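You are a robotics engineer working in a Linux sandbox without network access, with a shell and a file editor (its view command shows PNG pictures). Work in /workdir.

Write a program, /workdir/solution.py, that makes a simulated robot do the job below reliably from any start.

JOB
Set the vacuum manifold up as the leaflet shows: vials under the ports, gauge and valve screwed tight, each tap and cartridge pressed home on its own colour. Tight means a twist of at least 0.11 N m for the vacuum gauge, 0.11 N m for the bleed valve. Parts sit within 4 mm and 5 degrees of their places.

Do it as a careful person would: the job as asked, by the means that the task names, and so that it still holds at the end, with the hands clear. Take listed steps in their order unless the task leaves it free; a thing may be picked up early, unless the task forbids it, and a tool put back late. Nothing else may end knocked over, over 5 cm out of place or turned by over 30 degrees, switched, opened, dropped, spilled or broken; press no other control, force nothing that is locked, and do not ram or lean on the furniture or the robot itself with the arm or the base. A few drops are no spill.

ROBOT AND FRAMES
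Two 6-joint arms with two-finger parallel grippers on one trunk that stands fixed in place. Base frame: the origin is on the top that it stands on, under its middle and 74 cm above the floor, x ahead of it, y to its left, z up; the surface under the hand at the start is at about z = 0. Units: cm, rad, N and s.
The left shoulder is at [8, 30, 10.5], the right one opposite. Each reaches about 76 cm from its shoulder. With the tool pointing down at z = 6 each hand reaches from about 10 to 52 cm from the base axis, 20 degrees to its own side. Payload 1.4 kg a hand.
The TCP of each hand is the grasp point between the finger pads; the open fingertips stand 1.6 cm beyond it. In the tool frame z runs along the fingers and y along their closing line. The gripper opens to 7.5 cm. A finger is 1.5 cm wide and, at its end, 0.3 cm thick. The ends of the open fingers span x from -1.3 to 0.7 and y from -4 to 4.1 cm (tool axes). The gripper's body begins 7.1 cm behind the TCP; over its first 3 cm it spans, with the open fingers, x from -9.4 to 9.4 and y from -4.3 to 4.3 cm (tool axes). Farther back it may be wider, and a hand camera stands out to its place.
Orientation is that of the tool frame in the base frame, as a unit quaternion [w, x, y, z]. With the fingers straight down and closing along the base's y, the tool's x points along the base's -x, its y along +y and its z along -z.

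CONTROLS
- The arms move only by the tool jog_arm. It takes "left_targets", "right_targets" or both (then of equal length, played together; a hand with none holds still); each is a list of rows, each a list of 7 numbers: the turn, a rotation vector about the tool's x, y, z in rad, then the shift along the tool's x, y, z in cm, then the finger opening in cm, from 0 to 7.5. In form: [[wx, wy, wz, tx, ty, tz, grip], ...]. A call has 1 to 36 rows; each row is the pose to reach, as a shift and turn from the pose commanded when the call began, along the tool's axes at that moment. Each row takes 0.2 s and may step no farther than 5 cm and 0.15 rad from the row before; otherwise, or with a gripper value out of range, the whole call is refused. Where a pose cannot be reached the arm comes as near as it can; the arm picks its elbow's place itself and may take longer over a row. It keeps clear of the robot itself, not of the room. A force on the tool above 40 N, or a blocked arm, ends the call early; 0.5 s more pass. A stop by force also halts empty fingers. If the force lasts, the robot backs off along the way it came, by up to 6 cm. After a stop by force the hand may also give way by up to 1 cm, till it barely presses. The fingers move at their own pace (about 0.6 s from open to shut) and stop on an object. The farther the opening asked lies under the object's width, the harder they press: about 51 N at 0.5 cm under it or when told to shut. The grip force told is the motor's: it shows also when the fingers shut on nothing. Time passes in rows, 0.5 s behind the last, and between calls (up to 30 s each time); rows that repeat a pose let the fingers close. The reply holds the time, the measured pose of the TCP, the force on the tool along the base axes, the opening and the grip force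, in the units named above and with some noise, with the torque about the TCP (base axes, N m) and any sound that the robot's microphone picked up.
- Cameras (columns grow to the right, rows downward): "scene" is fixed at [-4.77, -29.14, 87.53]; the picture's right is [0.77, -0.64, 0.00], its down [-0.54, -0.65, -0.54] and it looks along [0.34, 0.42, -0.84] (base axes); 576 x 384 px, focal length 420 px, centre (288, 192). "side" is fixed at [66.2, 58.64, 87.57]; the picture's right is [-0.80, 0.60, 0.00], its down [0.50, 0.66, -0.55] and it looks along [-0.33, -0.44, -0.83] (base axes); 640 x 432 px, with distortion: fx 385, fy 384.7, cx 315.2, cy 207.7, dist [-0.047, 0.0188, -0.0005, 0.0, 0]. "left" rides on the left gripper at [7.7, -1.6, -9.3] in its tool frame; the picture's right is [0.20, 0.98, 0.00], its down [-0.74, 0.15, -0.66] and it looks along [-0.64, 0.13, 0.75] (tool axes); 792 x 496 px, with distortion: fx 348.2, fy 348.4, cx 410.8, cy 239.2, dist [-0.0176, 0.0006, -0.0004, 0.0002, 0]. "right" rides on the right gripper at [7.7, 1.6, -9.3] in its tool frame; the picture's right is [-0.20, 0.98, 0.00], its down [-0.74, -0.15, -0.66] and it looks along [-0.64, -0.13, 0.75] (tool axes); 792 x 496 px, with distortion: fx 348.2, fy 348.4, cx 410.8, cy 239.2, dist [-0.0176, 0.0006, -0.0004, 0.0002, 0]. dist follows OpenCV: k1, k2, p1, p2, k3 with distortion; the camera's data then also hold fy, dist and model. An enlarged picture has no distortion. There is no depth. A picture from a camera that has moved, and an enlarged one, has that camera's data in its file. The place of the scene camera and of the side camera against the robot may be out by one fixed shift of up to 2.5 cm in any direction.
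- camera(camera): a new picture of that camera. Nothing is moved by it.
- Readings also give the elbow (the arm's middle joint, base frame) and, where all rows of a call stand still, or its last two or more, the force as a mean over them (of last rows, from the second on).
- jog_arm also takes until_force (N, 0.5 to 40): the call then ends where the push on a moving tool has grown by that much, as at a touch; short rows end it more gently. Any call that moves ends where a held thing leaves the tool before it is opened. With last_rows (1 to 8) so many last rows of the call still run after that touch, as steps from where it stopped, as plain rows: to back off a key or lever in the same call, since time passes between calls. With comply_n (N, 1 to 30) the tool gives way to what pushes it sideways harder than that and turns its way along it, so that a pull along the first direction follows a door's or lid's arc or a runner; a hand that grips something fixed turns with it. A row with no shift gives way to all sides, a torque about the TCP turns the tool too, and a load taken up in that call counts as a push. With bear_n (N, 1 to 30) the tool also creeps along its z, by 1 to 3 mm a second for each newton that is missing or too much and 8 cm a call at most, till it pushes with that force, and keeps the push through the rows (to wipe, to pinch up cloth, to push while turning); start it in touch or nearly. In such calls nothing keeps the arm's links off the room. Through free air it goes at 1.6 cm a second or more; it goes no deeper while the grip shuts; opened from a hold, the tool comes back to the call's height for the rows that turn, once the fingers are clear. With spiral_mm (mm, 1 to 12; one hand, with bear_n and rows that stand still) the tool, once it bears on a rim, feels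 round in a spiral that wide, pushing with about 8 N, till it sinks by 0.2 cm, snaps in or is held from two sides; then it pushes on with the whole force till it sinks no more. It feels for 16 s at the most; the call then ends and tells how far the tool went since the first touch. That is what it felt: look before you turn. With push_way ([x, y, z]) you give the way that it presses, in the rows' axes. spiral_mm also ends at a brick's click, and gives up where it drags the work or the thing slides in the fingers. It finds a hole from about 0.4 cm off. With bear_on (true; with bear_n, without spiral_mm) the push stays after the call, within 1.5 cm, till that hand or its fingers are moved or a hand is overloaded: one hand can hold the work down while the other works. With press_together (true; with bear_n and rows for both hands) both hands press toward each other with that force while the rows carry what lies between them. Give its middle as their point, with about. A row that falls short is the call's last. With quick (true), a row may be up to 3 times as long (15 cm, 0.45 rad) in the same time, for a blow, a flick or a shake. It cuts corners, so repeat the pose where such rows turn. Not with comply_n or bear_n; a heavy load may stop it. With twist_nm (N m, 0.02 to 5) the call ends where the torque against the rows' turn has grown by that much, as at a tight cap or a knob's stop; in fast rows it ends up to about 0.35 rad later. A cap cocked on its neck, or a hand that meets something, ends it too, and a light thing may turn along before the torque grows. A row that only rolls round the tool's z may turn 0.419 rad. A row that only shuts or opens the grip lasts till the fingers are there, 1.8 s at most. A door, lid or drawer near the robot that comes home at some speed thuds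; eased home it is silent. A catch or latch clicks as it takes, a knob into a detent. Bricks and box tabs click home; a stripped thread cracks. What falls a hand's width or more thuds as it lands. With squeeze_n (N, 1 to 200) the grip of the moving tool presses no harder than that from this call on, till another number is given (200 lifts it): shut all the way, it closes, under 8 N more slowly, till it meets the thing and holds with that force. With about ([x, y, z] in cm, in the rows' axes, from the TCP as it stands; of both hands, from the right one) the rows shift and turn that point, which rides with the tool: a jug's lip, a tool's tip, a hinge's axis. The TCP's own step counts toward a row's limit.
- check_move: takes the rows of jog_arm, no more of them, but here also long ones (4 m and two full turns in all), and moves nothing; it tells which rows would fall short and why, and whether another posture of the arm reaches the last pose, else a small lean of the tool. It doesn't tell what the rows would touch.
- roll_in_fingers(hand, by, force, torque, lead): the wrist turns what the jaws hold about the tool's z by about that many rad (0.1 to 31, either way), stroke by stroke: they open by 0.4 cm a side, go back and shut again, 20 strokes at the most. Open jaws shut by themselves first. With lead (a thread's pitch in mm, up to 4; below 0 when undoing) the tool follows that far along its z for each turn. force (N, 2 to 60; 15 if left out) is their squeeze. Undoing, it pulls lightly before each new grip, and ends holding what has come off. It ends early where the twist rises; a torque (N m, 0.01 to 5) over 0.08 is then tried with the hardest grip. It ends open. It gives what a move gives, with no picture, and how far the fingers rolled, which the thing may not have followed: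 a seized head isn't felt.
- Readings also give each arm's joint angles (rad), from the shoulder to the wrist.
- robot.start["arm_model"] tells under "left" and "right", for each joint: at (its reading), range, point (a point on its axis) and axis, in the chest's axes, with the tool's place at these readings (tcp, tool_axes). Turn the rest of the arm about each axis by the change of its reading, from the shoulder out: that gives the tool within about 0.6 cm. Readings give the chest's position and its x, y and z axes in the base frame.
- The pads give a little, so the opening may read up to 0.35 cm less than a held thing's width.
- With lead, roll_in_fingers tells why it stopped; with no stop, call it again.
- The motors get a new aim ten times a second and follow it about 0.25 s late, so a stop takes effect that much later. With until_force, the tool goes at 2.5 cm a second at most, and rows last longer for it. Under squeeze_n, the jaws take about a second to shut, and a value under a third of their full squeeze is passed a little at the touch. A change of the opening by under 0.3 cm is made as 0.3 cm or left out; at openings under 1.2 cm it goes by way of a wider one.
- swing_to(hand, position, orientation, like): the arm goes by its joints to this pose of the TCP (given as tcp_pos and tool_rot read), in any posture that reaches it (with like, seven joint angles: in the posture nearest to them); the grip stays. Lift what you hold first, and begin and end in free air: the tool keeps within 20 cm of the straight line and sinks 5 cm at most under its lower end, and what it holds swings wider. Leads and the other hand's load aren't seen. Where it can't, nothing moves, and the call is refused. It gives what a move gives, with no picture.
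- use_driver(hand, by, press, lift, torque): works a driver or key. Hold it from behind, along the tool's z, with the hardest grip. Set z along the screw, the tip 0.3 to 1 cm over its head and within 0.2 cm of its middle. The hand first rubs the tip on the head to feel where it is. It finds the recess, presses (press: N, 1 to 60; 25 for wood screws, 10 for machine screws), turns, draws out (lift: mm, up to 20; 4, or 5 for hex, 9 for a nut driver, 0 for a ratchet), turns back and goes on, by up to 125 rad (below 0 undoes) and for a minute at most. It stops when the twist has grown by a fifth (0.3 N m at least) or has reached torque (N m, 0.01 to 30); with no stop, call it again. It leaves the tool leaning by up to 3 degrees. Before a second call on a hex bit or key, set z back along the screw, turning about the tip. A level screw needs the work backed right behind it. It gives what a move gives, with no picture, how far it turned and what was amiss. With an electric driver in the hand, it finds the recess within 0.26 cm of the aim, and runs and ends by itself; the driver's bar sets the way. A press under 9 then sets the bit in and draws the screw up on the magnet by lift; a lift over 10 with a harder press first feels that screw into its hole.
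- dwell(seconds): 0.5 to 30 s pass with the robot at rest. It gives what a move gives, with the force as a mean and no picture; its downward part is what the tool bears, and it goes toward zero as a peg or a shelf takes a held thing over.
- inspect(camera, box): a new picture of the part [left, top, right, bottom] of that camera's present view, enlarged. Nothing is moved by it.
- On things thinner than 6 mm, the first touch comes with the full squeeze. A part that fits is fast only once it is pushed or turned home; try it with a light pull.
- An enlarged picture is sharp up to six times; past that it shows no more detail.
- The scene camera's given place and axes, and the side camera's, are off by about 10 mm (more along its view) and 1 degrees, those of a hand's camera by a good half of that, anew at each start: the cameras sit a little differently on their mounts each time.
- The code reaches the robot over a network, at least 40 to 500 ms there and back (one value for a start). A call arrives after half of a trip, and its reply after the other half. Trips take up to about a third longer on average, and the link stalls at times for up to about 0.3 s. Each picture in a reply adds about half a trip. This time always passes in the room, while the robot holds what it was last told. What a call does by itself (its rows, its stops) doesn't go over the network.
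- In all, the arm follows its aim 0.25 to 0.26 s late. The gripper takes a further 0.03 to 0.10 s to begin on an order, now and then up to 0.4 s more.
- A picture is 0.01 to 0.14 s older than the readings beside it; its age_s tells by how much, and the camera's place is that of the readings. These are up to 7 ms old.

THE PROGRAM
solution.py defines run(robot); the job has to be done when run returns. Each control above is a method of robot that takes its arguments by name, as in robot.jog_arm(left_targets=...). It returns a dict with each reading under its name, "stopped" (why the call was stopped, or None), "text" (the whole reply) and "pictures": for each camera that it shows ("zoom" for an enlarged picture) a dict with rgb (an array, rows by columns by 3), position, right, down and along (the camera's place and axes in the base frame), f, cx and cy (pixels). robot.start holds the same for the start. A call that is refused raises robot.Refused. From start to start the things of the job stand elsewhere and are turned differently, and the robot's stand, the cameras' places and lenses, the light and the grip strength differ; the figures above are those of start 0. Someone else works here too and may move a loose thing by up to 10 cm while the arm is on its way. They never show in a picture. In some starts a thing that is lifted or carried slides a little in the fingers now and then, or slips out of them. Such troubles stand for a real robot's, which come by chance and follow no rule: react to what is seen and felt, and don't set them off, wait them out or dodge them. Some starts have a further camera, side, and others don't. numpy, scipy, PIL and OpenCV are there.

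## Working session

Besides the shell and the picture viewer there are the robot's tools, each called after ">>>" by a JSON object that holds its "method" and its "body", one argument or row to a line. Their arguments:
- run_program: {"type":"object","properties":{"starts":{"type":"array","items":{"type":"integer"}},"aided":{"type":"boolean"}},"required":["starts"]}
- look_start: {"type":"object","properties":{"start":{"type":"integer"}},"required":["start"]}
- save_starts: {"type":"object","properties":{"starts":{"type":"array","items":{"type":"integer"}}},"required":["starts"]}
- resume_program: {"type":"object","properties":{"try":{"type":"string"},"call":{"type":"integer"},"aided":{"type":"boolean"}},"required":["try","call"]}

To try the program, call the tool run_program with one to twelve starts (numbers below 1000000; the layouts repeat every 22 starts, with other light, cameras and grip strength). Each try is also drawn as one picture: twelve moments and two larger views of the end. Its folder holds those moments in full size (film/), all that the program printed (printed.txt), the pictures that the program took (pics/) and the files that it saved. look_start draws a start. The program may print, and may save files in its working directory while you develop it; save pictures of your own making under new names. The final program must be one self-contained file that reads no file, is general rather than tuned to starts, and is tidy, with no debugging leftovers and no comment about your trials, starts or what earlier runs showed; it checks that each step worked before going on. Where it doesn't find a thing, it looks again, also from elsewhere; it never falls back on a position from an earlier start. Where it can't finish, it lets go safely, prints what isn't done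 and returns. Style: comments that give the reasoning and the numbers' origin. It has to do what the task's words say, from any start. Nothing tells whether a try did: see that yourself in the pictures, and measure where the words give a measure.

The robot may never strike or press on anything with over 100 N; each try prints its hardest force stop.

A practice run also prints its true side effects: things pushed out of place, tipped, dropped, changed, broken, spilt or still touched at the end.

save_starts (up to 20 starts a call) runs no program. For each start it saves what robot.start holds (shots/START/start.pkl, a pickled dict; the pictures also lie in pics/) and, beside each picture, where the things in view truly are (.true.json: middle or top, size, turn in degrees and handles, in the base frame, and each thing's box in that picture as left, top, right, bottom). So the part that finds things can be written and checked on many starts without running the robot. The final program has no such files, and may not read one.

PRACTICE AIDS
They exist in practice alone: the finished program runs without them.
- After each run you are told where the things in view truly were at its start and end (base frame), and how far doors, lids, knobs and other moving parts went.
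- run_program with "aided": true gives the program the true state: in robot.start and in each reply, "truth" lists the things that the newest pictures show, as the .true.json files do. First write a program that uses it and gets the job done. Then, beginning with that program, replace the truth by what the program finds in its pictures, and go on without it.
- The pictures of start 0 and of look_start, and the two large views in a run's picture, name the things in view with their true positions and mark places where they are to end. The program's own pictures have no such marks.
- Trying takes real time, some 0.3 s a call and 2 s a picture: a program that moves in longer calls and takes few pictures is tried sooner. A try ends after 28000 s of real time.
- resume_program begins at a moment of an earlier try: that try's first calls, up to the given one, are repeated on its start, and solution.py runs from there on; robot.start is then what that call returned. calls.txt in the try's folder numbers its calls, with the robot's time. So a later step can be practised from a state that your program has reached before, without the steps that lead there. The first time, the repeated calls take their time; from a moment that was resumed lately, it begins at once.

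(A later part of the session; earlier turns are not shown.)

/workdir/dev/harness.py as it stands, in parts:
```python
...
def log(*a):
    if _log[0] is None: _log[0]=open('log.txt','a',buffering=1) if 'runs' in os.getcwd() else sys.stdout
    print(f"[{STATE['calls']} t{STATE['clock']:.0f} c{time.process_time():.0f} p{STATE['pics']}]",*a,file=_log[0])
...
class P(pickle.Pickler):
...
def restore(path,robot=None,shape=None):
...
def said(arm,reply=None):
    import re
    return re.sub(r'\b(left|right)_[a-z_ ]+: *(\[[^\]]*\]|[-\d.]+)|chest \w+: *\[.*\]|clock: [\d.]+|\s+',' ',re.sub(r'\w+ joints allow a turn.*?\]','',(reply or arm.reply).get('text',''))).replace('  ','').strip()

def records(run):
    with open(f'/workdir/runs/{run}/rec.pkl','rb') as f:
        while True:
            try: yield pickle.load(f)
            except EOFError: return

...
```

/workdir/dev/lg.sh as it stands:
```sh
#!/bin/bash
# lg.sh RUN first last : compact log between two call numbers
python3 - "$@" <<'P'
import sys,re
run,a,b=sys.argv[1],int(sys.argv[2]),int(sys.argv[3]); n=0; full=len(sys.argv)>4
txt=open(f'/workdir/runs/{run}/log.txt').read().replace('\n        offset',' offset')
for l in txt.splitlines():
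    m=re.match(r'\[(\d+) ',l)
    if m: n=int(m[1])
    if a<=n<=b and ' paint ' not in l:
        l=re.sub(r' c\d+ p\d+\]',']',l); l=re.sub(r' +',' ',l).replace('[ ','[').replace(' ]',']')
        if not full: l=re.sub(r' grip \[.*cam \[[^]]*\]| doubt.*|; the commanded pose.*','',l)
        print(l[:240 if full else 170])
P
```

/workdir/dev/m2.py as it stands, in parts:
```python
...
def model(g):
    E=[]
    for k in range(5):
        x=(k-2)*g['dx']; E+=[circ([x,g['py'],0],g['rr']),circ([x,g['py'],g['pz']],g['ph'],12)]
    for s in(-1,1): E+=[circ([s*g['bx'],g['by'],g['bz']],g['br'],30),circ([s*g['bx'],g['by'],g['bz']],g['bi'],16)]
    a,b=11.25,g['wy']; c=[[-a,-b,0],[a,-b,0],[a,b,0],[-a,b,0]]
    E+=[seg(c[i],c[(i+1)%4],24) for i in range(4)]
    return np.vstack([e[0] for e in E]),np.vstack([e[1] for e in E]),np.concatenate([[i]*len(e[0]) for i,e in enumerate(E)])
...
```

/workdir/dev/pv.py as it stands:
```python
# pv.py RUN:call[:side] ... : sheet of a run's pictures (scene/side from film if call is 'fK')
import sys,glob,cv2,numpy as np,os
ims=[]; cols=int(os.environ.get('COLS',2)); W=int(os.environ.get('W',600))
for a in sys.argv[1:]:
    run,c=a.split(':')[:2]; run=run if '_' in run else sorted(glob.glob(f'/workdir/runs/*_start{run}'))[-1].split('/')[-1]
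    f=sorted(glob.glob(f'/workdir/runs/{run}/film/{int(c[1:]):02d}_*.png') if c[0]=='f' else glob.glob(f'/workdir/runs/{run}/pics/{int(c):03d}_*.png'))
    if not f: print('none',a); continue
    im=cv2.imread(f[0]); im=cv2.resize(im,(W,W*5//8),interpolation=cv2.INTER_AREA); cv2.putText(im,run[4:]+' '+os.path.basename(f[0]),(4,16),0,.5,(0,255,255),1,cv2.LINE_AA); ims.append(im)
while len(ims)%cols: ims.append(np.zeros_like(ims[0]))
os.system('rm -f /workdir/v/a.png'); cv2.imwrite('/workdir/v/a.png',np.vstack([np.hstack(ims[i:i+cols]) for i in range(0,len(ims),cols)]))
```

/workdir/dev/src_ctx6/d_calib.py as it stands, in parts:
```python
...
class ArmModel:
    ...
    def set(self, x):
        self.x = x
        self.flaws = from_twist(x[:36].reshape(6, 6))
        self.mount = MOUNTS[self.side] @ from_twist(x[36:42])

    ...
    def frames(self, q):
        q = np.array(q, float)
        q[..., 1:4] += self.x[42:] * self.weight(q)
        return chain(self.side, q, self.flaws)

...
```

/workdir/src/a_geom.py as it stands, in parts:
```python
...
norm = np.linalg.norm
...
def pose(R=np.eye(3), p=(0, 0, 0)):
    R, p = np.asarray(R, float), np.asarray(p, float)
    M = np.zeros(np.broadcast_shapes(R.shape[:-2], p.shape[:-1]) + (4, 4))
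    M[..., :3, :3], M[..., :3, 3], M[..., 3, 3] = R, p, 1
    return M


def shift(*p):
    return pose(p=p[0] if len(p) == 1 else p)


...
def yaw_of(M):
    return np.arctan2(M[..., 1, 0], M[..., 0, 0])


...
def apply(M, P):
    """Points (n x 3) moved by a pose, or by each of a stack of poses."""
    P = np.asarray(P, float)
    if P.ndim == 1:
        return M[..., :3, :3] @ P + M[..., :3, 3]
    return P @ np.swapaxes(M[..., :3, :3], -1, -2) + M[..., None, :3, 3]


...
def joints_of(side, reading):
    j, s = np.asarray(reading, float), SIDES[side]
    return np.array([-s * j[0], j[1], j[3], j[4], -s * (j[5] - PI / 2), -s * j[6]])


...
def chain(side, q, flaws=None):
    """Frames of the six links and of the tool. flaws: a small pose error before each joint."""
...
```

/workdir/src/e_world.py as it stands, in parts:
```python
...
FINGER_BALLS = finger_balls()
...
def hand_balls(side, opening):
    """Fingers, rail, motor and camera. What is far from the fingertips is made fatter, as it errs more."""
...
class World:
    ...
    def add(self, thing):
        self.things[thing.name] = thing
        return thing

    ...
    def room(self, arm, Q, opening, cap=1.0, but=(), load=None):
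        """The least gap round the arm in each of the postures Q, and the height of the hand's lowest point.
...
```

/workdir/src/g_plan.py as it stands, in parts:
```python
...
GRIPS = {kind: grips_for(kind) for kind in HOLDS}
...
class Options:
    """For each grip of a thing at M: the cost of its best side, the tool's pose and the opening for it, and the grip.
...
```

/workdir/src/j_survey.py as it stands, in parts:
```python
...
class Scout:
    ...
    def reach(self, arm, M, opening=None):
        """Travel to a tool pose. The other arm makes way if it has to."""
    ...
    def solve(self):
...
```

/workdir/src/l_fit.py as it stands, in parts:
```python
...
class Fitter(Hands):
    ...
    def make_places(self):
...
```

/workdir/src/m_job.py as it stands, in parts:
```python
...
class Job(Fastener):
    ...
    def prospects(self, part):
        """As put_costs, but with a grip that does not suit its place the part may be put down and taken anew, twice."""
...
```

```bash
cd /workdir; sed -n '1,/^HOLDS/p' src/g_plan.py | head -90; cd dev; cat > /tmp/x.py <<'E'
import sys; sys.path.insert(0,'/workdir/dev')
from harness import *
from m_job import *
np.set_printoptions(precision=2,suppress=True,linewidth=200)
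for run,s,calls in (('015_start49',362,(363,364,369,371)),('015_start48',513,(514,515,516,519)),('015_start47',564,(566,571))):
    import glob
    s=max(int(f.split('/s')[-1][:-4]) for f in glob.glob(f'/workdir/runs/{run}/s[0-9]*.pkl') if int(f.split('/s')[-1][:-4])<=s)
    S=restore(f'/workdir/runs/{run}/s{s}.pkl')
    print(run,s,'walls',[ (w.centre-w.extent,w.centre+w.extent) for w in S.world.things['walls'].solids][0], 'yaw',np.degrees(yaw_of(S.world.things['walls'].pose)))
    for c,n,k,o,*_ in records(run):
        if c in calls and 'left_joint angles' in o:
            for side,a in S.arms.items(): a.q=joints_of(side,o[side+'_joint angles'])
            print(c,[x for x in k if 'targets' in x],said(None,o)[:150])
            for side,a in S.arms.items():
                F=a.model.frames(a.q); print('   ',side,a.q,'elbow',F[2][:3,3],'wrist',F[3][:3,3],F[4][:3,3],'tcp',F[-1][:3,3],'gap',S.world.room(a,a.q[None],a.grip,9)[0])
E
python /tmp/x.py | cut -c1-200
```

```text
from f_arm import *  #dev


# ======================================================================================
# Ways through the air
# ======================================================================================

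AIR, HEADROOM = 1.5, 9.5        # gap kept on the way; height kept, so that a vial that was moved is still cleared
RANDOM = np.random.default_rng(0)


def carried(arm):
    if arm.load is None:
        return None
    return np.c_[apply(inv(arm.load.grip), arm.load.balls[:, :3]), arm.load.balls[:, 3]]


def distances(side, Q):
    """Way (cm) of the hand's outer points from each posture to the next."""
    P = apply(forward(side, Q), [[0, 0, 4], [10, 0, -11], [-9, 0, -8]])
    return norm(np.diff(P, axis=0), axis=2).max(1)


def between(side, a, b, step=1.5):
    rough = a + np.outer(np.linspace(0, 1, 9), b - a)
    return a + np.outer(np.linspace(0, 1, int(8 * distances(side, rough).max() / step) + 2), b - a)


def freedom(world, arm, Q, opening):
    gap, low = world.room(arm, Q, opening, AIR, load=carried(arm))
    return np.stack([gap, np.minimum(low, HEADROOM)], 1)


def route(world, arm, start, goal, opening):
    """Postures from start to goal that keep clear. Near its ends a way may be as tight as these are.
    Where the straight way is blocked, two random trees grow from the ends till they meet."""
    ends = freedom(world, arm, np.array([start, goal]), opening)
    at_ends = forward(arm.side, np.array([start, goal]))[:, :3, 3]
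    size = np.array([1.5, 1.5, 1.2, 0.8, 0.8, 0.6])         # how much each joint moves the hand

    def advance(a, b, margin):
        """The way from a to b, and how many of its postures are clear."""
        Q = between(arm.side, a, b)
        tools = forward(arm.side, Q)
        away = norm(tools[:, None, :3, 3] - at_ends, axis=2)
        need = (ends - [0.05, 0.3] + np.maximum(away - 2, 0)[..., None] * [0.08, 0.25] * margin).min(1)
        clear = (freedom(world, arm, Q, opening) >= np.minimum(need, margin * np.array([AIR, HEADROOM])) - 0.01).all(1)
        again, reach = inverse(arm.side, tools)     # the robot is told poses, so each must give its posture back
        clear &= (np.abs(again - Q).max(1) < 0.01) & (reach > -0.03)
        return Q, np.argmin(np.r_[True, clear[1:], False])

    def linked(a, b, margin):
        Q, count = advance(a, b, margin)
        return count == len(Q)

    if linked(start, goal, 1):
        return between(arm.side, start, goal)
    trees = [[[start]], [[goal]]]       # each node is kept as the whole way to it
    for n in range(500):
        margin = 1 if n < 120 else 0.5
        near, far = trees[n % 2], trees[1 - n % 2]
        # Most free ways have the arm raised.
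        aim = start + RANDOM.uniform() * (goal - start) + RANDOM.normal([0, -0.4, -0.1, -0.1, 0, 0], 0.25 + n / 600)
        way = min(near, key=lambda way: norm((way[-1] - aim) * size)) if n % 3 else near[RANDOM.integers(len(near))]
        Q, count = advance(way[-1], np.clip(aim, Q_LOW + 0.05, Q_HIGH - 0.05), margin)
        if count < 3:
            continue
        near.append(way + [Q[min(count, 14) - 1]])
        back = min(far, key=lambda way: norm((way[-1] - near[-1][-1]) * size))
        if linked(near[-1][-1], back[-1], margin):
            stops = (near[-1] + back[::-1])[::1 - 2 * (n % 2)]
            way = [0]
            while way[-1] < len(stops) - 1:         # skip the stops that are not needed
                way.append(next((k for k in range(len(stops) - 1, way[-1] + 1, -1)
                                 if linked(stops[way[-1]], stops[k], margin)), way[-1] + 1))
            return np.vstack([between(arm.side, stops[i], stops[j]) for i, j in zip(way, way[1:])])
    raise NoWay(f"no free way for the {arm.side} arm")


def column(world, arm, M, opening, way=EZ):
    """Postures from the tool pose M straight up (or along way), till the hand is in free air or can go no farther."""
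    Q, reach = arm.model.solve(shift(np.outer(np.arange(0, 16, 0.7), way)) @ M)
    gap, low = freedom(world, arm, Q, opening).T
    worse = (reach < min(0.03, reach[0] - 0.001)) | (gap < min(gap[0] - 0.15, 0.3))
    done = (gap >= AIR) & (low >= HEADROOM)
    return Q[:min(np.argmax(np.r_[worse, True]), np.argmax(np.r_[done, True]) + 1)]


def paced(side, Q, speed):
    """The rows (0.2 s each) that run through Q at speed cm a row, with a soft start and end."""
015_start49 362 walls (array([-31.33, -62.65,  -0.02]), array([ 98.78, -52.01, 120.03])) yaw -0.4079608346906535
363 ['right_targets'] 
    left [-0.03 -0.15  1.74  1.29  0.66  1.76] elbow [ 3.69 30.15 36.1 ] wrist [28.19 29.35 41.92] [30.12 29.3  34.77] tcp [34.71 22.16 19.83] gap [4.48]
    right [-0.67 -0.38  2.24  0.84 -0.6  -0.94] elbow [ -0.35 -25.28  34.41] wrist [ 19.22 -41.13  33.44] [ 21.61 -43.    26.65] tcp [ 28.97 -40.37  11.2 ] gap [3.6]
364 ['right_targets'] the right forearm leant on something, up to 23 N stops so far: 1 stopped in row 7 (right hand): the arm was blocked; the commanded pose is now the mea
    left [-0.03 -0.15  1.74  1.29  0.66  1.76] elbow [ 3.69 30.14 36.1 ] wrist [28.2  29.4  41.92] [30.12 29.35 34.77] tcp [34.72 22.22 19.83] gap [4.48]
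    right [-0.94 -0.36  2.03  1.22 -0.71 -1.24] elbow [  1.48 -24.36  34.67] wrist [ 15.92 -44.68  38.36] [ 16.98 -46.01  31.12] tcp [ 24.65 -43.11  15.87] gap [1.76]
369 ['right_targets'] the right forearm leant on something, up to 7 N stops so far: 1
    left [ 1.26 -0.46  1.4   1.19 -0.01 -0.01] elbow [ 2.56 20.93 33.64] wrist [ 7.28 36.3  53.04] [ 9.29 42.23 49.09] tcp [13.38 53.26 36.53] gap [3.23]
    right [-1.06 -0.38  2.37  1.02 -0.77 -1.39] elbow [  1.91 -23.37  34.44] wrist [ 13.84 -45.15  30.1 ] [ 14.32 -45.8   22.71] tcp [ 22.43 -42.31   7.82] gap [1.95]
371 ['right_targets'] the right forearm leant on something, up to 7 N stops so far: 1
    left [ 1.26 -0.46  1.4   1.19 -0.01 -0.01] elbow [ 2.56 20.93 33.64] wrist [ 7.28 36.3  53.04] [ 9.29 42.23 49.09] tcp [13.38 53.26 36.53] gap [3.23]
    right [-0.74 -0.33  2.54  0.5  -0.68 -0.98] elbow [  0.8  -25.7   34.86] wrist [ 18.03 -41.42  25.31] [ 20.25 -43.38  18.48] tcp [ 28.4  -40.13   3.56] gap [0.83]
015_start48 513 walls (array([-31.26, -54.29,  -0.01]), array([ 98.95, -41.56, 120.01])) yaw -1.3284495253127517
514 ['left_targets'] stops so far: 1
    left [ 0.77 -0.42  1.51  1.26 -0.15  0.39] elbow [-0.96 24.55 34.51] wrist [12.83 37.66 51.06] [16.96 41.26 46.09] tcp [21.26 50.33 32.07] gap [3.82]
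    right [-0.14  0.43  1.69  1.26 -0.29  0.79] elbow [ 18.75 -31.86  34.13] wrist [ 42.56 -35.66  26.72] [ 40.75 -35.37  19.54] tcp [ 35.29 -27.08   5.41] gap [3.01]
515 ['left_targets'] stops so far: 1
    left [ 1.26 -0.46  1.4   1.2   0.    0.  ] elbow [ 2.06 21.41 34.18] wrist [ 7.04 37.25 53.15] [ 9.27 43.21 49.37] tcp [13.6  54.53 37.1 ] gap [3.65]
    right [-0.14  0.43  1.69  1.26 -0.29  0.79] elbow [ 18.75 -31.86  34.13] wrist [ 42.57 -35.66  26.77] [ 40.78 -35.37  19.58] tcp [ 35.34 -27.09   5.44] gap [3.01]
516 ['right_targets'] right hand out of reach, approached as far as the arm can: row 31 (row 31: the arm would meet the other arm; short by 1.1 cm and 0.017 rad) the right 
    left [ 1.26 -0.46  1.4   1.2   0.01 -0.  ] elbow [ 2.06 21.43 34.2 ] wrist [ 7.05 37.27 53.16] [ 9.28 43.23 49.38] tcp [13.69 54.52 37.12] gap [1.13]
    right [1.35 0.79 0.54 0.91 0.8  0.48] elbow [10.81 -9.75 28.63] wrist [15.9  11.91 40.5 ] [17.24 17.5  35.82] tcp [29.63 22.3  24.79] gap [1.36]
519 ['right_targets'] right hand out of reach, approached as far as the arm can: row 1 (row 1: the arm would meet the other arm; short by 1.3 cm and 0.035 rad) the left for
    left [ 1.26 -0.45  1.4   1.2   0.01 -0.  ] elbow [ 2.08 21.47 34.22] wrist [ 7.07 37.32 53.18] [ 9.3  43.28 49.4 ] tcp [13.71 54.56 37.14] gap [1.14]
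    right [1.35 0.79 0.53 0.9  0.8  0.48] elbow [10.83 -9.66 28.53] wrist [15.91 11.93 40.54] [17.25 17.57 35.92] tcp [29.69 22.45 24.97] gap [1.31]
015_start47 559 walls (array([-29.7 , -92.47,  -0.01]), array([100.43, -81.16, 120.01])) yaw 0.7041593650704104
566 ['left_targets'] left hand out of reach, approached as far as the arm can: row 17 (row 17: the arm would meet the other arm; short by 0.3 cm and 0.035 rad)
    left [-0.74 -0.23  1.9   0.7   0.25  0.14] elbow [ 2.77 32.63 35.63] wrist [21.47 16.13 39.48] [25.27 12.87 34.04] tcp [28.69  4.93 19.13] gap [-2.5]
    right [1.38 0.5  1.63 0.66 0.67 0.99] elbow [  8.19 -15.43  33.04] wrist [12.68  8.08 25.03] [13.27 10.6  18.07] tcp [21.39 12.33  2.94] gap [-6.33]
571 ['right_targets'] right hand out of reach, approached as far as the arm can: row 12 (row 12: the arm would meet the other arm; short by 1.0 cm and 0.017 rad)
    left [-0.74 -0.23  1.9   0.7   0.24  0.13] elbow [ 2.79 32.61 35.64] wrist [21.53 16.16 39.46] [25.34 12.91 34.01] tcp [28.82  5.05 19.09] gap [-3.77]
    right [1.42 0.17 1.32 0.92 0.32 0.89] elbow [  6.38 -23.54  35.96] wrist [ 9.73  0.2  43.85] [10.56  5.11 38.36] tcp [13.95 14.12 24.03] gap [-2.75]
```

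```bash
cd /workdir; ls runs/015_start49/film; python - <<'E'
import cv2,glob,numpy as np
fs=sorted(glob.glob('/workdir/runs/015_start49/film/*.png'))
a=cv2.imread(fs[8]); print(a.shape,fs[8])
s=sorted(glob.glob('/workdir/runs/015_start49/pics/000_*.png')); print(s)
ims=[cv2.resize(cv2.imread(f),(700,460)) for f in [fs[8]]+[x for x in s if 'side' in x or 'scene' in x or 'right' in x]]
while len(ims)<4: ims.append(ims[0]*0)
cv2.imwrite('/workdir/v/a.png',np.vstack([np.hstack(ims[:2]),np.hstack(ims[2:4])]))
E
```

```text
00_0s.png
01_43s.png
02_92s.png
03_121s.png
04_197s.png
05_323s.png
06_455s.png
07_629s.png
08_861s.png
09_1014s.png
10_1192s.png
11_1333s.png
(400, 640, 3) /workdir/runs/015_start49/film/08_861s.png
['/workdir/runs/015_start49/pics/000_left.png', '/workdir/runs/015_start49/pics/000_right.png', '/workdir/runs/015_start49/pics/000_scene.png', '/workdir/runs/015_start49/pics/000_side.png']
```

View /workdir/v/a.png

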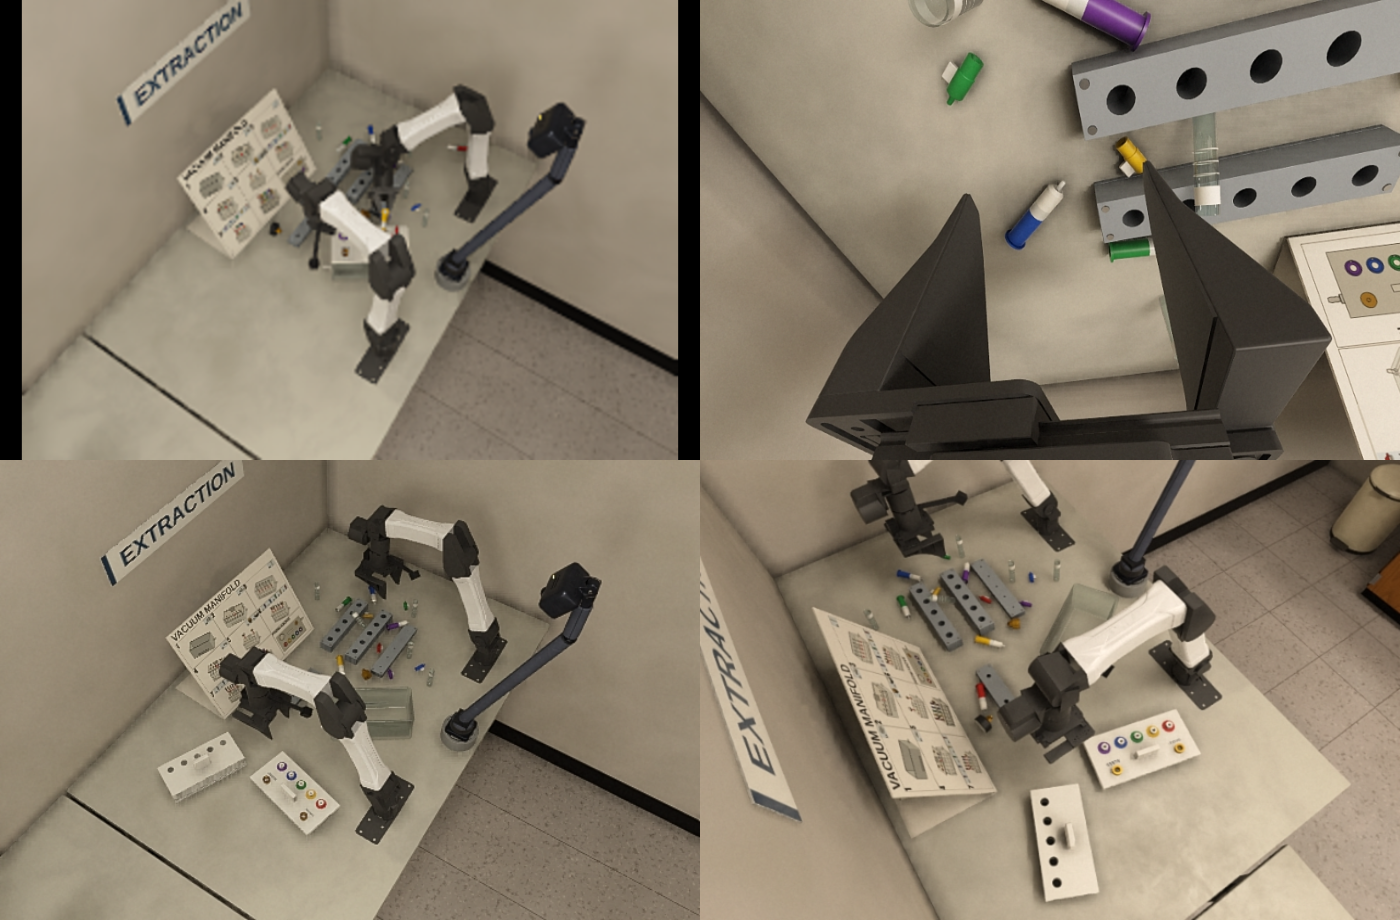

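```bash
cd /workdir; ls runs/015_start48/film | tr '\n' ' '; sed -n '/^LINKS\|^AXES\|^TCP_OFF\|^UPPER\|^def chain/,/^$/p' src/a_geom.py; cd dev; cat > /tmp/x.py <<'E'
import sys; sys.path.insert(0,'/workdir/dev')
from harness import *
for c,n,k,o,*_ in records('015_start48'):
    if c in (516,519,520): print(c,o['left_elbow'],o['right_elbow'],o['left_wrist_force'],o['right_wrist_force'],o['left_joint angles'],o['right_joint angles'],said(None,o))
import glob
for f in sorted(glob.glob('/workdir/runs/01[2-5]_*/log.txt')):
    for l in open(f):
        if 'leant' in l or 'other arm' in l: print(f.split('/')[-2],l[:150].strip())
E
python /tmp/x.py | cut -c1-420 | head -40
```

```text
00_0s.png 01_49s.png 02_92s.png 03_130s.png 04_199s.png 05_300s.png 06_426s.png 07_586s.png 08_808s.png 09_962s.png 10_1125s.png 11_1284s.png UPPER, FORE, FORE_BEND, WRIST = 26.4, 25.224, 0.2402, 7.4
TCP_OFFSET = np.array([4.4, 0, 16.63])                  # from where the last two axes cross
LINKS = np.array([[6, 30, 10.5], [2, 0, 0], [0, 0, UPPER],
                  [-FORE * np.sin(FORE_BEND), 0, FORE * np.cos(FORE_BEND)], [0, 0, WRIST], [0, 0, 0]])
AXES = [2, 1, 1, 1, 0, 2]
Q_LOW = np.array([-2.583, -1.535, 0.035, -1.535, -1.535, -2.059])
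Q_HIGH = np.array([2.583, 2.059, 3.054, 1.535, 1.535, 2.059])

def chain(side, q, flaws=None):
    """Frames of the six links and of the tool. flaws: a small pose error before each joint."""
    q = np.asarray(q, float)
    frames, M = [], np.eye(4)
    for j, axis in enumerate(AXES):
        step = shift(LINKS[j] * [1, SIDES[side], 1])
        J = np.zeros(q.shape[:-1] + (4, 4))
        a, b = (axis + 1) % 3, (axis + 2) % 3
        J[..., axis, axis] = J[..., 3, 3] = 1
        J[..., a, a] = J[..., b, b] = np.cos(q[..., j])
        J[..., b, a] = np.sin(q[..., j])
        J[..., a, b] = -J[..., b, a]
        M = M @ (step if flaws is None else step @ flaws[j]) @ J
        frames.append(M)
    return frames + [M @ shift(TCP_OFFSET)]

516 [3.0, 20.91, 34.19] [10.49, -9.81, 29.18] [1.6, -1.5, -2.6] [2.2, -2.1, 1.1] [-1.258, -0.456, 0.0, 1.4, 1.197, 1.564, 0.0] [1.353, 0.787, 0.0, 0.536, 0.906, 2.37, 0.476] right hand out of reach, approached as far as the arm can: row 31 (row 31: the arm would meet the other arm; short by 1.1 cm and 0.017 rad) the right forearm leant on something, up to 6 N stops so far: 1
519 [3.1, 20.91, 34.21] [10.52, -9.69, 29.0] [2.6, -0.1, -2.3] [-0.3, -13.5, -5.7] [-1.258, -0.454, 0.0, 1.398, 1.197, 1.564, 0.0] [1.353, 0.792, 0.0, 0.525, 0.902, 2.372, 0.476] right hand out of reach, approached as far as the arm can: row 1 (row 1: the arm would meet the other arm; short by 1.3 cm and 0.035 rad) the left forearm leant on something, up to 5 N stops so far: 1
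520 [3.1, 20.91, 34.21] [10.52, -9.69, 29.0] [2.4, 0.4, -3.7] [-0.5, -12.9, -5.8] [-1.258, -0.454, 0.0, 1.398, 1.197, 1.564, 0.0] [1.353, 0.792, 0.0, 0.525, 0.902, 2.372, 0.476] the left forearm leant on something, up to 5 N stops so far: 1
014_start40 [402 t704 c81 p119] SAID left hand out of reach, approached as far as the arm can: row 23 (row 23: the arm would meet the other arm; short by 0.5 cm a
014_start40 [404 t707 c83 p119] SAID left hand out of reach, approached as far as the arm can: row 1 (row 1: the arm would meet the other arm; short by 0.8 cm and
014_start40 [406 t710 c84 p119] SAID left hand out of reach, approached as far as the arm can: row 1 (row 1: the arm would meet the other arm; short by 0.4 cm and
014_start40 [408 t712 c85 p119] SAID left hand out of reach, approached as far as the arm can: row 2 (row 2: the arm would meet the other arm; short by 0.4 cm and
014_start40 [451 t794 c89 p129] SAID right hand out of reach, approached as far as the arm can: row 3 (row 3: the arm would meet the other arm; short by 1.5 cm an
014_start40 [453 t796 c89 p129] SAID right hand out of reach, approached as far as the arm can: row 1 (row 1: the arm would meet the other arm; short by 1.1 cm an
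014_start40 [455 t798 c89 p129] SAID right hand out of reach, approached as far as the arm can: row 1 (row 1: the arm would meet the other arm; short by 1.1 cm an
014_start40 [457 t799 c89 p129] SAID right hand out of reach, approached as far as the arm can: row 1 (row 1: the arm would meet the other arm; short by 1.1 cm an
014_start40 [459 t801 c90 p129] SAID right hand out of reach, approached as far as the arm can: row 1 (row 1: the arm would meet the other arm; short by 0.9 cm an
014_start40 [468 t808 c90 p133] SAID left hand out of reach, approached as far as the arm can: row 9 (row 9: the arm would meet the other arm; short by 0.5 cm and
014_start40 [474 t814 c91 p133] SAID right hand out of reach, approached as far as the arm can: row 4 (row 4: the arm would meet the other arm; short by 2.6 cm an
014_start40 [476 t816 c91 p133] SAID right hand out of reach, approached as far as the arm can: row 1 (row 1: the arm would meet the other arm; short by 0.5 cm an
014_start40 [478 t817 c91 p133] SAID right hand out of reach, approached as far as the arm can: row 1 (row 1: the arm would meet the other arm; short by 0.4 cm an
014_start40 [480 t819 c91 p133] SAID right hand out of reach, approached as far as the arm can: row 1 (row 1: the arm would meet the other arm; short by 0.4 cm an
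014_start40 [482 t822 c93 p133] SAID right hand out of reach, approached as far as the arm can: row 1 (row 1: the arm would meet the other arm; short by 0.6 cm an
014_start40 [485 t824 c93 p135] SAID left hand out of reach, approached as far as the arm can: row 1 (row 1: the arm would meet the other arm; short by 0.4 cm and
014_start40 [1263 t2233 c163 p312] SAID right hand out of reach, approached as far as the arm can: row 2 (row 2: the arm would meet the other arm; short by 0.8 cm
014_start40 [1265 t2235 c163 p312] SAID right hand out of reach, approached as far as the arm can: row 3 (row 3: the arm would meet the other arm; short by 1.6 cm
014_start40 [1267 t2237 c163 p312] SAID right hand out of reach, approached as far as the arm can: row 3 (row 3: the arm would meet the other arm; short by 0.9 cm
014_start40 [1270 t2240 c163 p312] SAID right hand out of reach, approached as far as the arm can: row 1 (row 1: the arm would meet the other arm; short by 0.4 cm
014_start40 [1272 t2242 c163 p312] SAID right hand out of reach, approached as far as the arm can: row 3 (row 3: the arm would meet the other arm; short by 0.5 cm
014_start42 [244 t577 c69 p74] SAID left hand out of reach, approached as far as the arm can: row 18 (row 18: the arm would meet the other arm; short by 1.6 cm an
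015_start47 [566 t1152 c91 p175] SAID left hand out of reach, approached as far as the arm can: row 17 (row 17: the arm would meet the other arm; short by 0.3 cm
015_start47 [571 t1161 c94 p176] SAID right hand out of reach, approached as far as the arm can: row 12 (row 12: the arm would meet the other arm; short by 1.0 cm
015_start47 [574 t1165 c94 p176] SAID right hand out of reach, approached as far as the arm can: row 2 (row 2: the arm would meet the other arm; short by 1.2 cm a
015_start48 [516 t897 c65 p174] SAID right hand out of reach, approached as far as the arm can: row 31 (row 31: the arm would meet the other arm; short by 1.1 cm
015_start48 [517 t898 c65 p174] SAID the right forearm leant on something, up to 5 N stops so far: 1
015_start48 [518 t899 c65 p174] SAID the right forearm leant on something, up to 5 N stops so far: 1
015_start48 [519 t900 c65 p174] SAID right hand out of reach, approached as far as the arm can: row 1 (row 1: the arm would meet the other arm; short by 1.3 cm an
015_start48 [520 t901 c65 p174] SAID the left forearm leant on something, up to 5 N stops so far: 1
015_start48 [521 t901 c65 p174] SAID the left forearm leant on something, up to 5 N stops so far: 1
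015_start48 [522 t910 c66 p174] SAID the left forearm leant on something, up to 5 N stops so far: 1
015_start49 [364 t710 c70 p120] SAID the right forearm leant on something, up to 23 N stops so far: 1 stopped in row 7 (right hand): the arm was blocked; the comm
015_start49 [369 t726 c71 p120] SAID the right forearm leant on something, up to 7 N stops so far: 1
015_start49 [371 t728 c71 p121] SAID the right forearm leant on something, up to 7 N stops so far: 1
```

```bash
cd /workdir/dev; cat > /tmp/x.py <<'E'
import sys; sys.path.insert(0,'/workdir/dev')
from harness import *
from m_job import *
import glob
np.set_printoptions(precision=1,suppress=True,linewidth=200)
def seg(F,k): return F[k][:3,3]+np.linspace(0,1,11)[:,None]*(F[k+1][:3,3]-F[k][:3,3])
def parts(side,q):
    F=chain(side,q); B=hand_balls(side,3.0); P=apply(F[-1],B[:,:3]); n=2*len(FINGER_BALLS)
    return dict(up=seg(F,1),fore=seg(F,2),wr=seg(F,3),rail=P[n:n+30],motor=P[n+30:n+35],cam=P[n+35:n+41],stalk=P[n+41:],fing=P[:n]),F
seen=set()
for run in sorted(os.path.basename(f) for f in glob.glob('/workdir/runs/01[3-5]_*')):
  if not os.path.exists(f'/workdir/runs/{run}/rec.pkl'): continue
  for c,n,k,o,*_ in records(run):
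    if 'meet the other arm' in o.get('text','') and (run,c//12) not in seen:
        seen.add((run,c//12))
        L,FL=parts('left',joints_of('left',o['left_joint angles'])); R,FR=parts('right',joints_of('right',o['right_joint angles']))
        d=sorted((round(norm(L[a][:,None]-R[b],axis=2).min(),1),'L'+a,'R'+b) for a in L for b in R)
        print(run,c,'leant' in o['text'],[(float(x[0]),)+x[1:] for x in d[:4]])
        if run=='015_start48': print({k:v.mean(0) for k,v in R.items()},FR[-1])
E
python /tmp/x.py | cut -c1-420 | head -40
```

```text
014_start40 402 False [(8.8, 'Lfing', 'Rmotor'), (9.7, 'Lfing', 'Rrail'), (10.3, 'Lfing', 'Rwr'), (11.5, 'Lfing', 'Rfing')]
014_start40 408 False [(9.0, 'Lfing', 'Rmotor'), (9.8, 'Lfing', 'Rwr'), (10.3, 'Lfing', 'Rrail'), (10.9, 'Lfing', 'Rfore')]
014_start40 451 False [(10.6, 'Lfing', 'Rcam'), (10.7, 'Lfing', 'Rrail'), (10.9, 'Lfing', 'Rfing'), (11.2, 'Lfing', 'Rstalk')]
014_start40 457 False [(10.7, 'Lfing', 'Rcam'), (10.7, 'Lfing', 'Rrail'), (10.9, 'Lfing', 'Rfing'), (11.3, 'Lfing', 'Rstalk')]
014_start40 468 False [(10.3, 'Lfing', 'Rcam'), (10.6, 'Lfing', 'Rrail'), (10.8, 'Lfing', 'Rfing'), (10.9, 'Lrail', 'Rcam')]
014_start40 480 False [(10.6, 'Lfing', 'Rcam'), (10.8, 'Lrail', 'Rcam'), (10.9, 'Lfing', 'Rrail'), (11.2, 'Lfing', 'Rfing')]
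014_start40 1263 False [(7.5, 'Lfing', 'Rrail'), (8.6, 'Lfing', 'Rfing'), (8.8, 'Lfing', 'Rmotor'), (10.0, 'Lrail', 'Rrail')]
014_start40 1272 False [(7.5, 'Lfing', 'Rrail'), (8.5, 'Lfing', 'Rfing'), (8.9, 'Lfing', 'Rmotor'), (10.0, 'Lrail', 'Rrail')]
014_start42 244 False [(7.3, 'Lfing', 'Rmotor'), (8.0, 'Lfing', 'Rrail'), (9.0, 'Lfing', 'Rfing'), (9.6, 'Lfing', 'Rwr')]
015_start47 566 False [(4.8, 'Lcam', 'Rmotor'), (5.9, 'Lcam', 'Rrail'), (7.0, 'Lcam', 'Rwr'), (7.7, 'Lcam', 'Rfing')]
015_start48 516 True [(11.3, 'Lup', 'Rcam'), (13.4, 'Lup', 'Rstalk'), (13.8, 'Lfore', 'Rwr'), (13.9, 'Lfore', 'Rmotor')]
{'up': array([  8.5, -18.9,  19.8]), 'fore': array([12.9,  1.1, 35.1]), 'wr': array([15.9, 14.8, 38.7]), 'rail': array([23.7, 21. , 32.7]), 'motor': array([20.6, 19.6, 36.1]), 'cam': array([15. , 18.7, 22.1]), 'stalk': array([17.3, 18.5, 27.8]), 'fing': array([27.4, 22.7, 27.3])} [[-0.4 -0.4  0.8 28.5]
 [-0.2  0.9  0.4 23.1]
 [-0.9 -0.  -0.4 25.4]
 [ 0.   0.   0.   1. ]]
```

```bash
cd /workdir; dev/lg.sh 015_start47 556 645 | grep -v "peck\|measure" | cut -c1-170; sed -n '/^def paced/,/^# ====/p' src/g_plan.py; sed -n '/    def park/,/def look_round/p' src/j_survey.py | head -90
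```

```text
[559 t1123] TROUBLE the green cartridge does not go in
[559 t1123] stage green cartridge 9 cost 4.1 [19. 11.9 0.98] slope 0.04
[562 t1135] in hand 0.9 59 [-0.2 -0.3 -0.2 -0.06 0. 0.04] opening 1.43
[565 t1142] PLAN green cartridge 2.7
[566 t1152] SAID left hand out of reach, approached as far as the arm can: row 17 (row 17: the arm would meet the other arm; short by 0.3 cm and 0.035 rad)
[568 t1153] take green cartridge left slant 42 width 1.6 open 3.4 askew 0 score 0.0 0 moved [0. 0. 0.] at [19. 11.9 0.98]
[568 t1153] TROUBLE the green cartridge is not where it was seen
[570 t1156] PLAN red cartridge 9.3
[571 t1161] SAID right hand out of reach, approached as far as the arm can: row 12 (row 12: the arm would meet the other arm; short by 1.0 cm and 0.017 rad)
[571 t1161] TROUBLE the right arm stopped: short by 1.0 cm and 0.017 rad
[574 t1165] SAID right hand out of reach, approached as far as the arm can: row 2 (row 2: the arm would meet the other arm; short by 1.2 cm and 0.035 rad)
[575 t1171] PLAN red cartridge 9.6
[578 t1180] take red cartridge right slant 78 width 1.6 open 2.8 askew 0 score 0.92 127 moved [-0.05 0.12 -0.1] at [54.36 -54.43 0.97]
[584 t1189] close on [0.26 0.06 1.1] [0.26 0.06 1.1] spare 0.4
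[586 t1193] close on [0.21 0.07 1.3] [0.21 0.07 1.3] spare 0.4
[592 t1201] close on [0.09 -0.16 0.54] [0.09 -0.16 0.54] spare 0.4
[593 t1202] TROUBLE the jaws do not get round the red cartridge
[593 t1202] PLAN red cartridge 10.3
[597 t1215] take red cartridge right slant 78 width 1.6 open 2.1 askew 0 score 0.98 132 moved [0.05 0.11 -0.05] at [54.3 -54.31 0.87]
[607 t1236] close on [0.08 0.07 0.33] [0.15 -0.15 0.19] spare 0.4
[608 t1237] opening 1.72 want 1.6
[610 t1239] in hand 0.86 63 [-0.3 -0.3 0.4 0.2 0.01 0.08] opening 1.72
[613 t1256] post left 406 86 worth 1.12 far 30 up 0.28
[642 t1287] TROUBLE the right arm cannot reach there
[645 t1304] post left 403 90 worth 1.13 far 29 up 0.22
def paced(side, Q, speed):
    """The rows (0.2 s each) that run through Q at speed cm a row, with a soft start and end."""
    way = np.r_[0, np.cumsum(np.maximum(distances(side, Q), 22 * np.abs(np.diff(Q, axis=0)).max(1)))]
    marks = [0.0]
    while marks[-1] < way[-1]:
        marks.append(marks[-1] + min(speed, 0.7 + 0.6 * marks[-1], 0.5 + 0.35 * (way[-1] - marks[-1])))
    return np.stack([np.interp(marks[1:] or [0], way, q) for q in Q.T], 1)


def travel(world, arm, M, opening=None, way=EZ):
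    """Rise, cross over and come down (against way) to the tool pose M. An empty hand sets its opening aloft."""
    opening = opening if arm.load is None else None
    widest = max(arm.opening, opening or 0)
    up, down = column(world, arm, arm.tool, arm.opening), column(world, arm, M, opening or arm.opening, way)[::-1]
    across = route(world, arm, up[-1], down[0], widest)
    if opening is not None and abs(opening - arm.grip) > 0.25:
        if len(up) > 1:
            arm.follow(paced(arm.side, up, 3))
        up, arm.grip = up[-1:], float(opening)
    arm.follow(paced(arm.side, np.vstack([up, across, down]), 3.6))


def glide(world, arm, M, speed=2.0):
    """Go straight to a tool pose near by if that way is no tighter than its ends, else travel there."""
    Q = arm.line(M, 0.7)
    gap, low = freedom(world, arm, np.vstack([arm.q, Q]), arm.grip).T
    if gap.min() < min(gap[0], gap[-1], 0.6) - 0.1 or low.min() < min(low[0], low[-1]) - 0.3 or len(Q) > 30 \
            or np.abs(np.diff(np.vstack([arm.q, Q]), axis=0)).max() > 0.25:
        return travel(world, arm, M)
    arm.follow(paced(arm.side, np.vstack([arm.q, Q]), speed))


# ======================================================================================
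    def park(self, arm):
        if np.abs(arm.q - arm.parked).max() > 0.1:
            self.go(arm, arm.parked, None)

    def reach(self, arm, M, opening=None):
        """Travel to a tool pose. The other arm makes way if it has to."""
        other, q = self.other(arm), arm.model.solve(M)[0]
        if other.load is None and self.world.room(arm, q[None], arm.grip, 2, self.world.things.values())[0] < 2:
            self.park(other)
        try:
            travel(self.world, arm, M, opening)
        except NoWay:
            if other.load is not None:
                raise
            self.park(other)
            travel(self.world, arm, M, opening)

    def go(self, arm, q, opening=7.5):
        """Take an arm to a posture, and tell whether it has got there."""
        try:
            travel(self.world, arm, arm.model.tool(q), opening)
        except Trouble:
            return False
        return True

    def snap(self, arm):
        picture = self.eyes.take(arm)
        self.pictures.append(picture)
        if self.calibrating:
            if len(self.survey.finger_sightings[arm.side]) < 5:
                self.sight_fingers(picture)
            for thing in (self.holders, self.cover, self.rack):
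                self.sight(thing, picture)
            self.solve()
        return picture

    def sight_fingers(self, picture):
        """The fingers in a picture tie the camera to the place where things are gripped."""
        shape, tool = fingers_shape(picture.opening), self.survey.arms[picture.side].tool(picture.q)
        first = not self.survey.finger_sightings[picture.side]
        guesses = slide(shape, tool, picture, 1.5, keep=3) if first else [tool]
        result = max((fit(shape, M, [picture], spread(1, 0.7), narrowing(0.6 if first else 0.2, 0.06))
                      for M in guesses), key=lambda r: r.score)
        if result.score > 0.5:
            self.survey.add_fingers(picture, result)

    def sight(self, thing, picture):
        if (thing, picture) in self.sighted:
            return
        screens, result = self.world.screens(picture, [thing]), None
        if thing.mark is not None:
            outline = Outline(picture, thing.shape, thing.pose, screens)
            if len(outline.points) < 0.3 * outline.all or norm(thing.pose[:3, 3] - picture.pose[:3, 3]) > 55:
                return
            doubt = self.survey.doubt(picture.side, picture.q, thing.pose, thing.mark)
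            reach = 0.25 + 2.5 * point_doubt(outline.points, doubt)
            if reach < 1.3:
                result = fit(thing.shape, thing.pose, [picture], 4 * doubt + spread(0.3, 0.1),
                             narrowing(reach, 0.12), lambda p: screens)
                # Once it lies on the right edges, the picture alone is to speak.
                result = fit(thing.shape, result.pose, [picture], spread(3, 1), (0.15, 0.1), lambda p: screens)
        if result is None or result.score < 0.5:
            result = find_pattern(thing, picture, screens) if thing.kind in PATTERNS else None
        if result is None or (thing.mark is not None and norm(result.pose[:3, 3] - thing.pose[:3, 3]) > 9):
            return
        if thing.mark is None:
            if result.score < 0.6 or result.seen < 150:
                return
            thing.mark = Mark(result.pose)
        self.sighted.add((thing, picture))
        self.survey.add(picture, thing.mark, result)

    def solve(self):
        self.survey.solve(3)
        for thing in self.world.things.values():
            if thing.mark is not None:
                thing.pose = thing.mark.pose
        for picture in self.pictures:
            before = picture.pose
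            self.survey.update(picture)
            picture.robot = [s.moved(picture.pose @ inv(before)) for s in picture.robot]
        if self.holders.pose is not None:
            self.walls.pose = self.holders.pose
            # An arm is parked folded and turned outward, the right one only as far as the wall lets it.
            self.arms["right"].parked[0] = np.interp(self.walls.pose[1, 3], [-35, -27, -10], [-1, -0.6, 0])

    def find_holders(self):
        """The right hand starts beside them. Till they are found, it keeps to the room that it started in."""
        arm = self.arms["right"]
        beside = arm.tool[1, 3]
```

```bash
cd /workdir; dev/lg.sh 015_start53 60 160 | cut -c1-150 | head -40; ls runs/015_start53/s*.pkl | tr '\n' ' '; python dev/pv.py 53:f4 53:f6
```

```text
[64 t138] big leaflet 0.61 385 (array([58.63, 15.02]), -2)
[64 t138] big tank 0.68 1881 (array([31.51, 14.21]), -91)
[64 t138] big rack 0.65 1480 (array([52.42, 53.12]), -63)
[64 t138] parts [('vial 4', 0.44), ('vial 5', None)] 2
[73 t191] parts [('vial 5', 0.5)] 1
[73 t191] missing ['unseen']
[73 t191] EFFORT 2.9 []
[73 t191] PLAN rack 6.2
[75 t204] take rack left slant 30 width 4.29 open 6.1 askew 0 score 0.05 171 moved [0.1 0.05 0.01] at [52.42 53.12 4.]
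[75 t204] TROUBLE the rack is not where it was seen
[84 t231] big rack 0.63 880 (array([61.69, 55.2]), -70)
[84 t231] TROUBLE no grip on the rack
[94 t268] big rack 0.6 875 (array([61.64, 55.1]), -70)
[98 t289] big rack 0.64 1357 (array([61.63, 55.09]), -70)
[98 t289] TROUBLE no grip on the rack
[107 t310] big rack 0.72 940 (array([61.62, 55.16]), -70)
[107 t310] TROUBLE no grip on the rack
[117 t336] big rack 0.64 936 (array([61.56, 55.18]), -70)
[117 t336] TROUBLE no grip on the rack
[126 t360] big rack 0.63 935 (array([61.59, 55.19]), -70)
[126 t360] TROUBLE no grip on the rack
[135 t380] big rack 0.67 917 (array([61.62, 55.18]), -70)
[135 t380] TROUBLE no grip on the rack
[144 t408] big rack 0.64 932 (array([61.6 , 55.14]), -70)
[144 t408] TROUBLE no grip on the rack
[144 t408] PLAN cover 3.1
[146 t413] take cover left slant 30 width 1.1 open 1.9 askew 0 score 0.88 276 moved [0.01 -0. -0.04] at [33.13 43.72 4.]
[148 t417] close on [-0.08 -0.03 -0.04] [-0.08 -0.03 -0.04] spare 0.4
[149 t418] opening 1.18 want 1.1
[151 t420] in hand 0.77 237 [-0. 0.7 -0.4 0.03 -0. 0.03] opening 1.18
[154 t436] post right 487 71 worth 0.6 far 42 up 0.48
[155 t436] in hand 0.8 240 [0.3 -0.1 0.1 0. 0.02 0.] opening 1.18
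[156 t436] Traceback (most recent call last):
 File "solution.py", line 3357, in run
 all(job.do_step(step) for step in job.steps())
 ~~~^^^^^^^^^^^^^^^^^^^^^^^^^^^^^^^^^^^^^^^^^^^
 File "solution.py", line 3357, in <genexpr>
 all(job.do_step(step) for step in job.steps())
 ~~~~~~~~~~~^^^^^^
 File "solution.py", line 3329, in do_step
runs/015_start53/s107.pkl runs/015_start53/s117.pkl runs/015_start53/s126.pkl runs/015_start53/s135.pkl runs/015_start53/s144.pkl runs/015_start53/s151.pkl runs/015_start53/s73.pkl runs/015_start53/s75.pkl runs/015_start53/s84.pkl runs/015_start53/s98.pkl runs/015_start53/survey.pkl 
```

View /workdir/v/a.png

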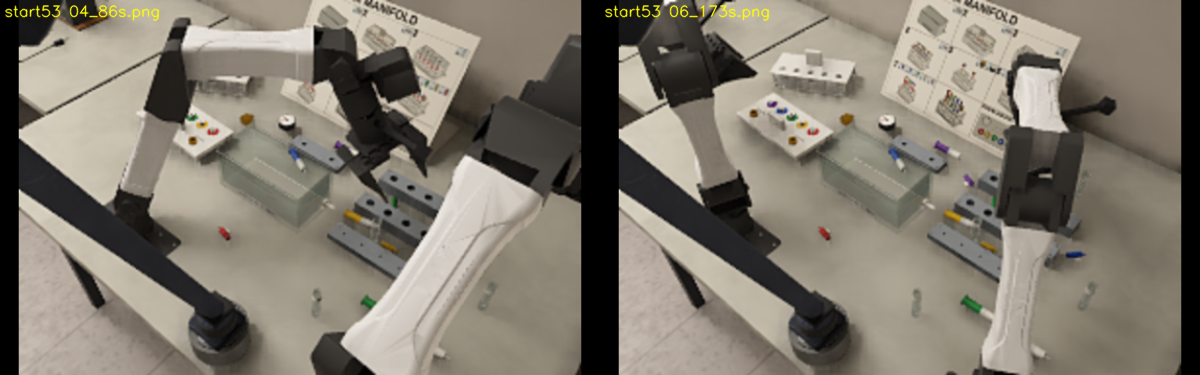

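```bash
cd /workdir/dev; cat > /tmp/x.py <<'E'
import sys; sys.path.insert(0,'/workdir/dev')
from harness import *
from m_job import *
np.set_printoptions(precision=2,suppress=True,linewidth=200)
S=restore('/workdir/runs/015_start53/s98.pkl'); S.make_places()
rack=S.rack; rack.pose=rack.last_pose; rack.failed=[]; arm=S.arms['left']; G=GRIPS['rack']
print(rack.pose)
o=Options(S.world,arm,rack,rack.pose,True,4); print(np.flatnonzero(np.isfinite(o.cost)))
tools=rack.pose@G.poses; Q,reach=arm.model.solve(tools,2); r2=arm.model.solve(shift(0,0,4)@tools,1)[1]
for k in np.flatnonzero(reach>-0.1):
    print(k,round(np.degrees(G.slants[k])),G.widths[k],Q[k],round(reach[k],2),round(r2[k],2),[ (n,round(float(S.world.room(arm,Q[k:k+1],G.widths[k]+1,3,[t for t in S.world.things.values() if t.name!=n]+[S.arms['right']])[0][0]),1)) for n in ('leaflet','walls')])
print({a.side:np.flatnonzero(np.isfinite(c)) for a,c in S.prospects(rack).items()})
print(S.world.things['leaflet'].pose)
E
python /tmp/x.py
```

```text
[[ 0.35  0.94 -0.   61.63]
 [-0.94  0.35 -0.   55.09]
 [-0.    0.    1.    0.  ]
 [ 0.    0.    0.    1.  ]]
[]
78 40 4.29 [0.44 1.17 0.32 0.99 0.02 0.09] -0.05 -0.3 [('leaflet', 3.0), ('walls', 3.0)]
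79 40 4.29 [0.44 1.1  0.51 0.87 0.02 0.09] 0.01 -0.21 [('leaflet', 3.0), ('walls', 3.0)]
{'left': array([ 0,  1,  2,  3,  4,  5,  6,  7,  8,  9, 10, 11, 12, 13, 14, 15, 16, 17, 18, 19, 20, 21, 22, 23, 24, 25, 26, 27, 28, 29, 30, 31, 32, 33, 34, 35, 36, 37, 38, 39, 40, 41, 42, 43, 44, 45, 46, 47,
       48, 49, 50, 51, 52, 53, 54, 55, 56, 57, 58, 59, 60, 61, 62, 63, 64, 65, 66, 67, 68, 69, 70, 71, 72, 73, 74, 75, 76, 77, 78, 79]), 'right': array([ 0,  1,  2,  3,  4,  5,  6,  7,  8,  9, 10, 11, 12, 13, 14, 15, 16, 17, 18, 19, 20, 21, 22, 23, 24, 25, 26, 27, 28, 29, 30, 31, 32, 33, 34, 35, 36, 37, 38, 39, 40, 41, 42, 43, 44, 45, 46, 47,
       48, 49, 50, 51, 52, 53, 54, 55, 56, 57, 58, 59, 60, 61, 62, 63, 64, 65, 66, 67, 68, 69, 70, 71, 72, 73, 74, 75, 76, 77, 78, 79])}
[[ 1.    0.04  0.   58.63]
 [-0.04  1.    0.   15.02]
 [-0.   -0.    1.    0.  ]
 [ 0.    0.    0.    1.  ]]
```

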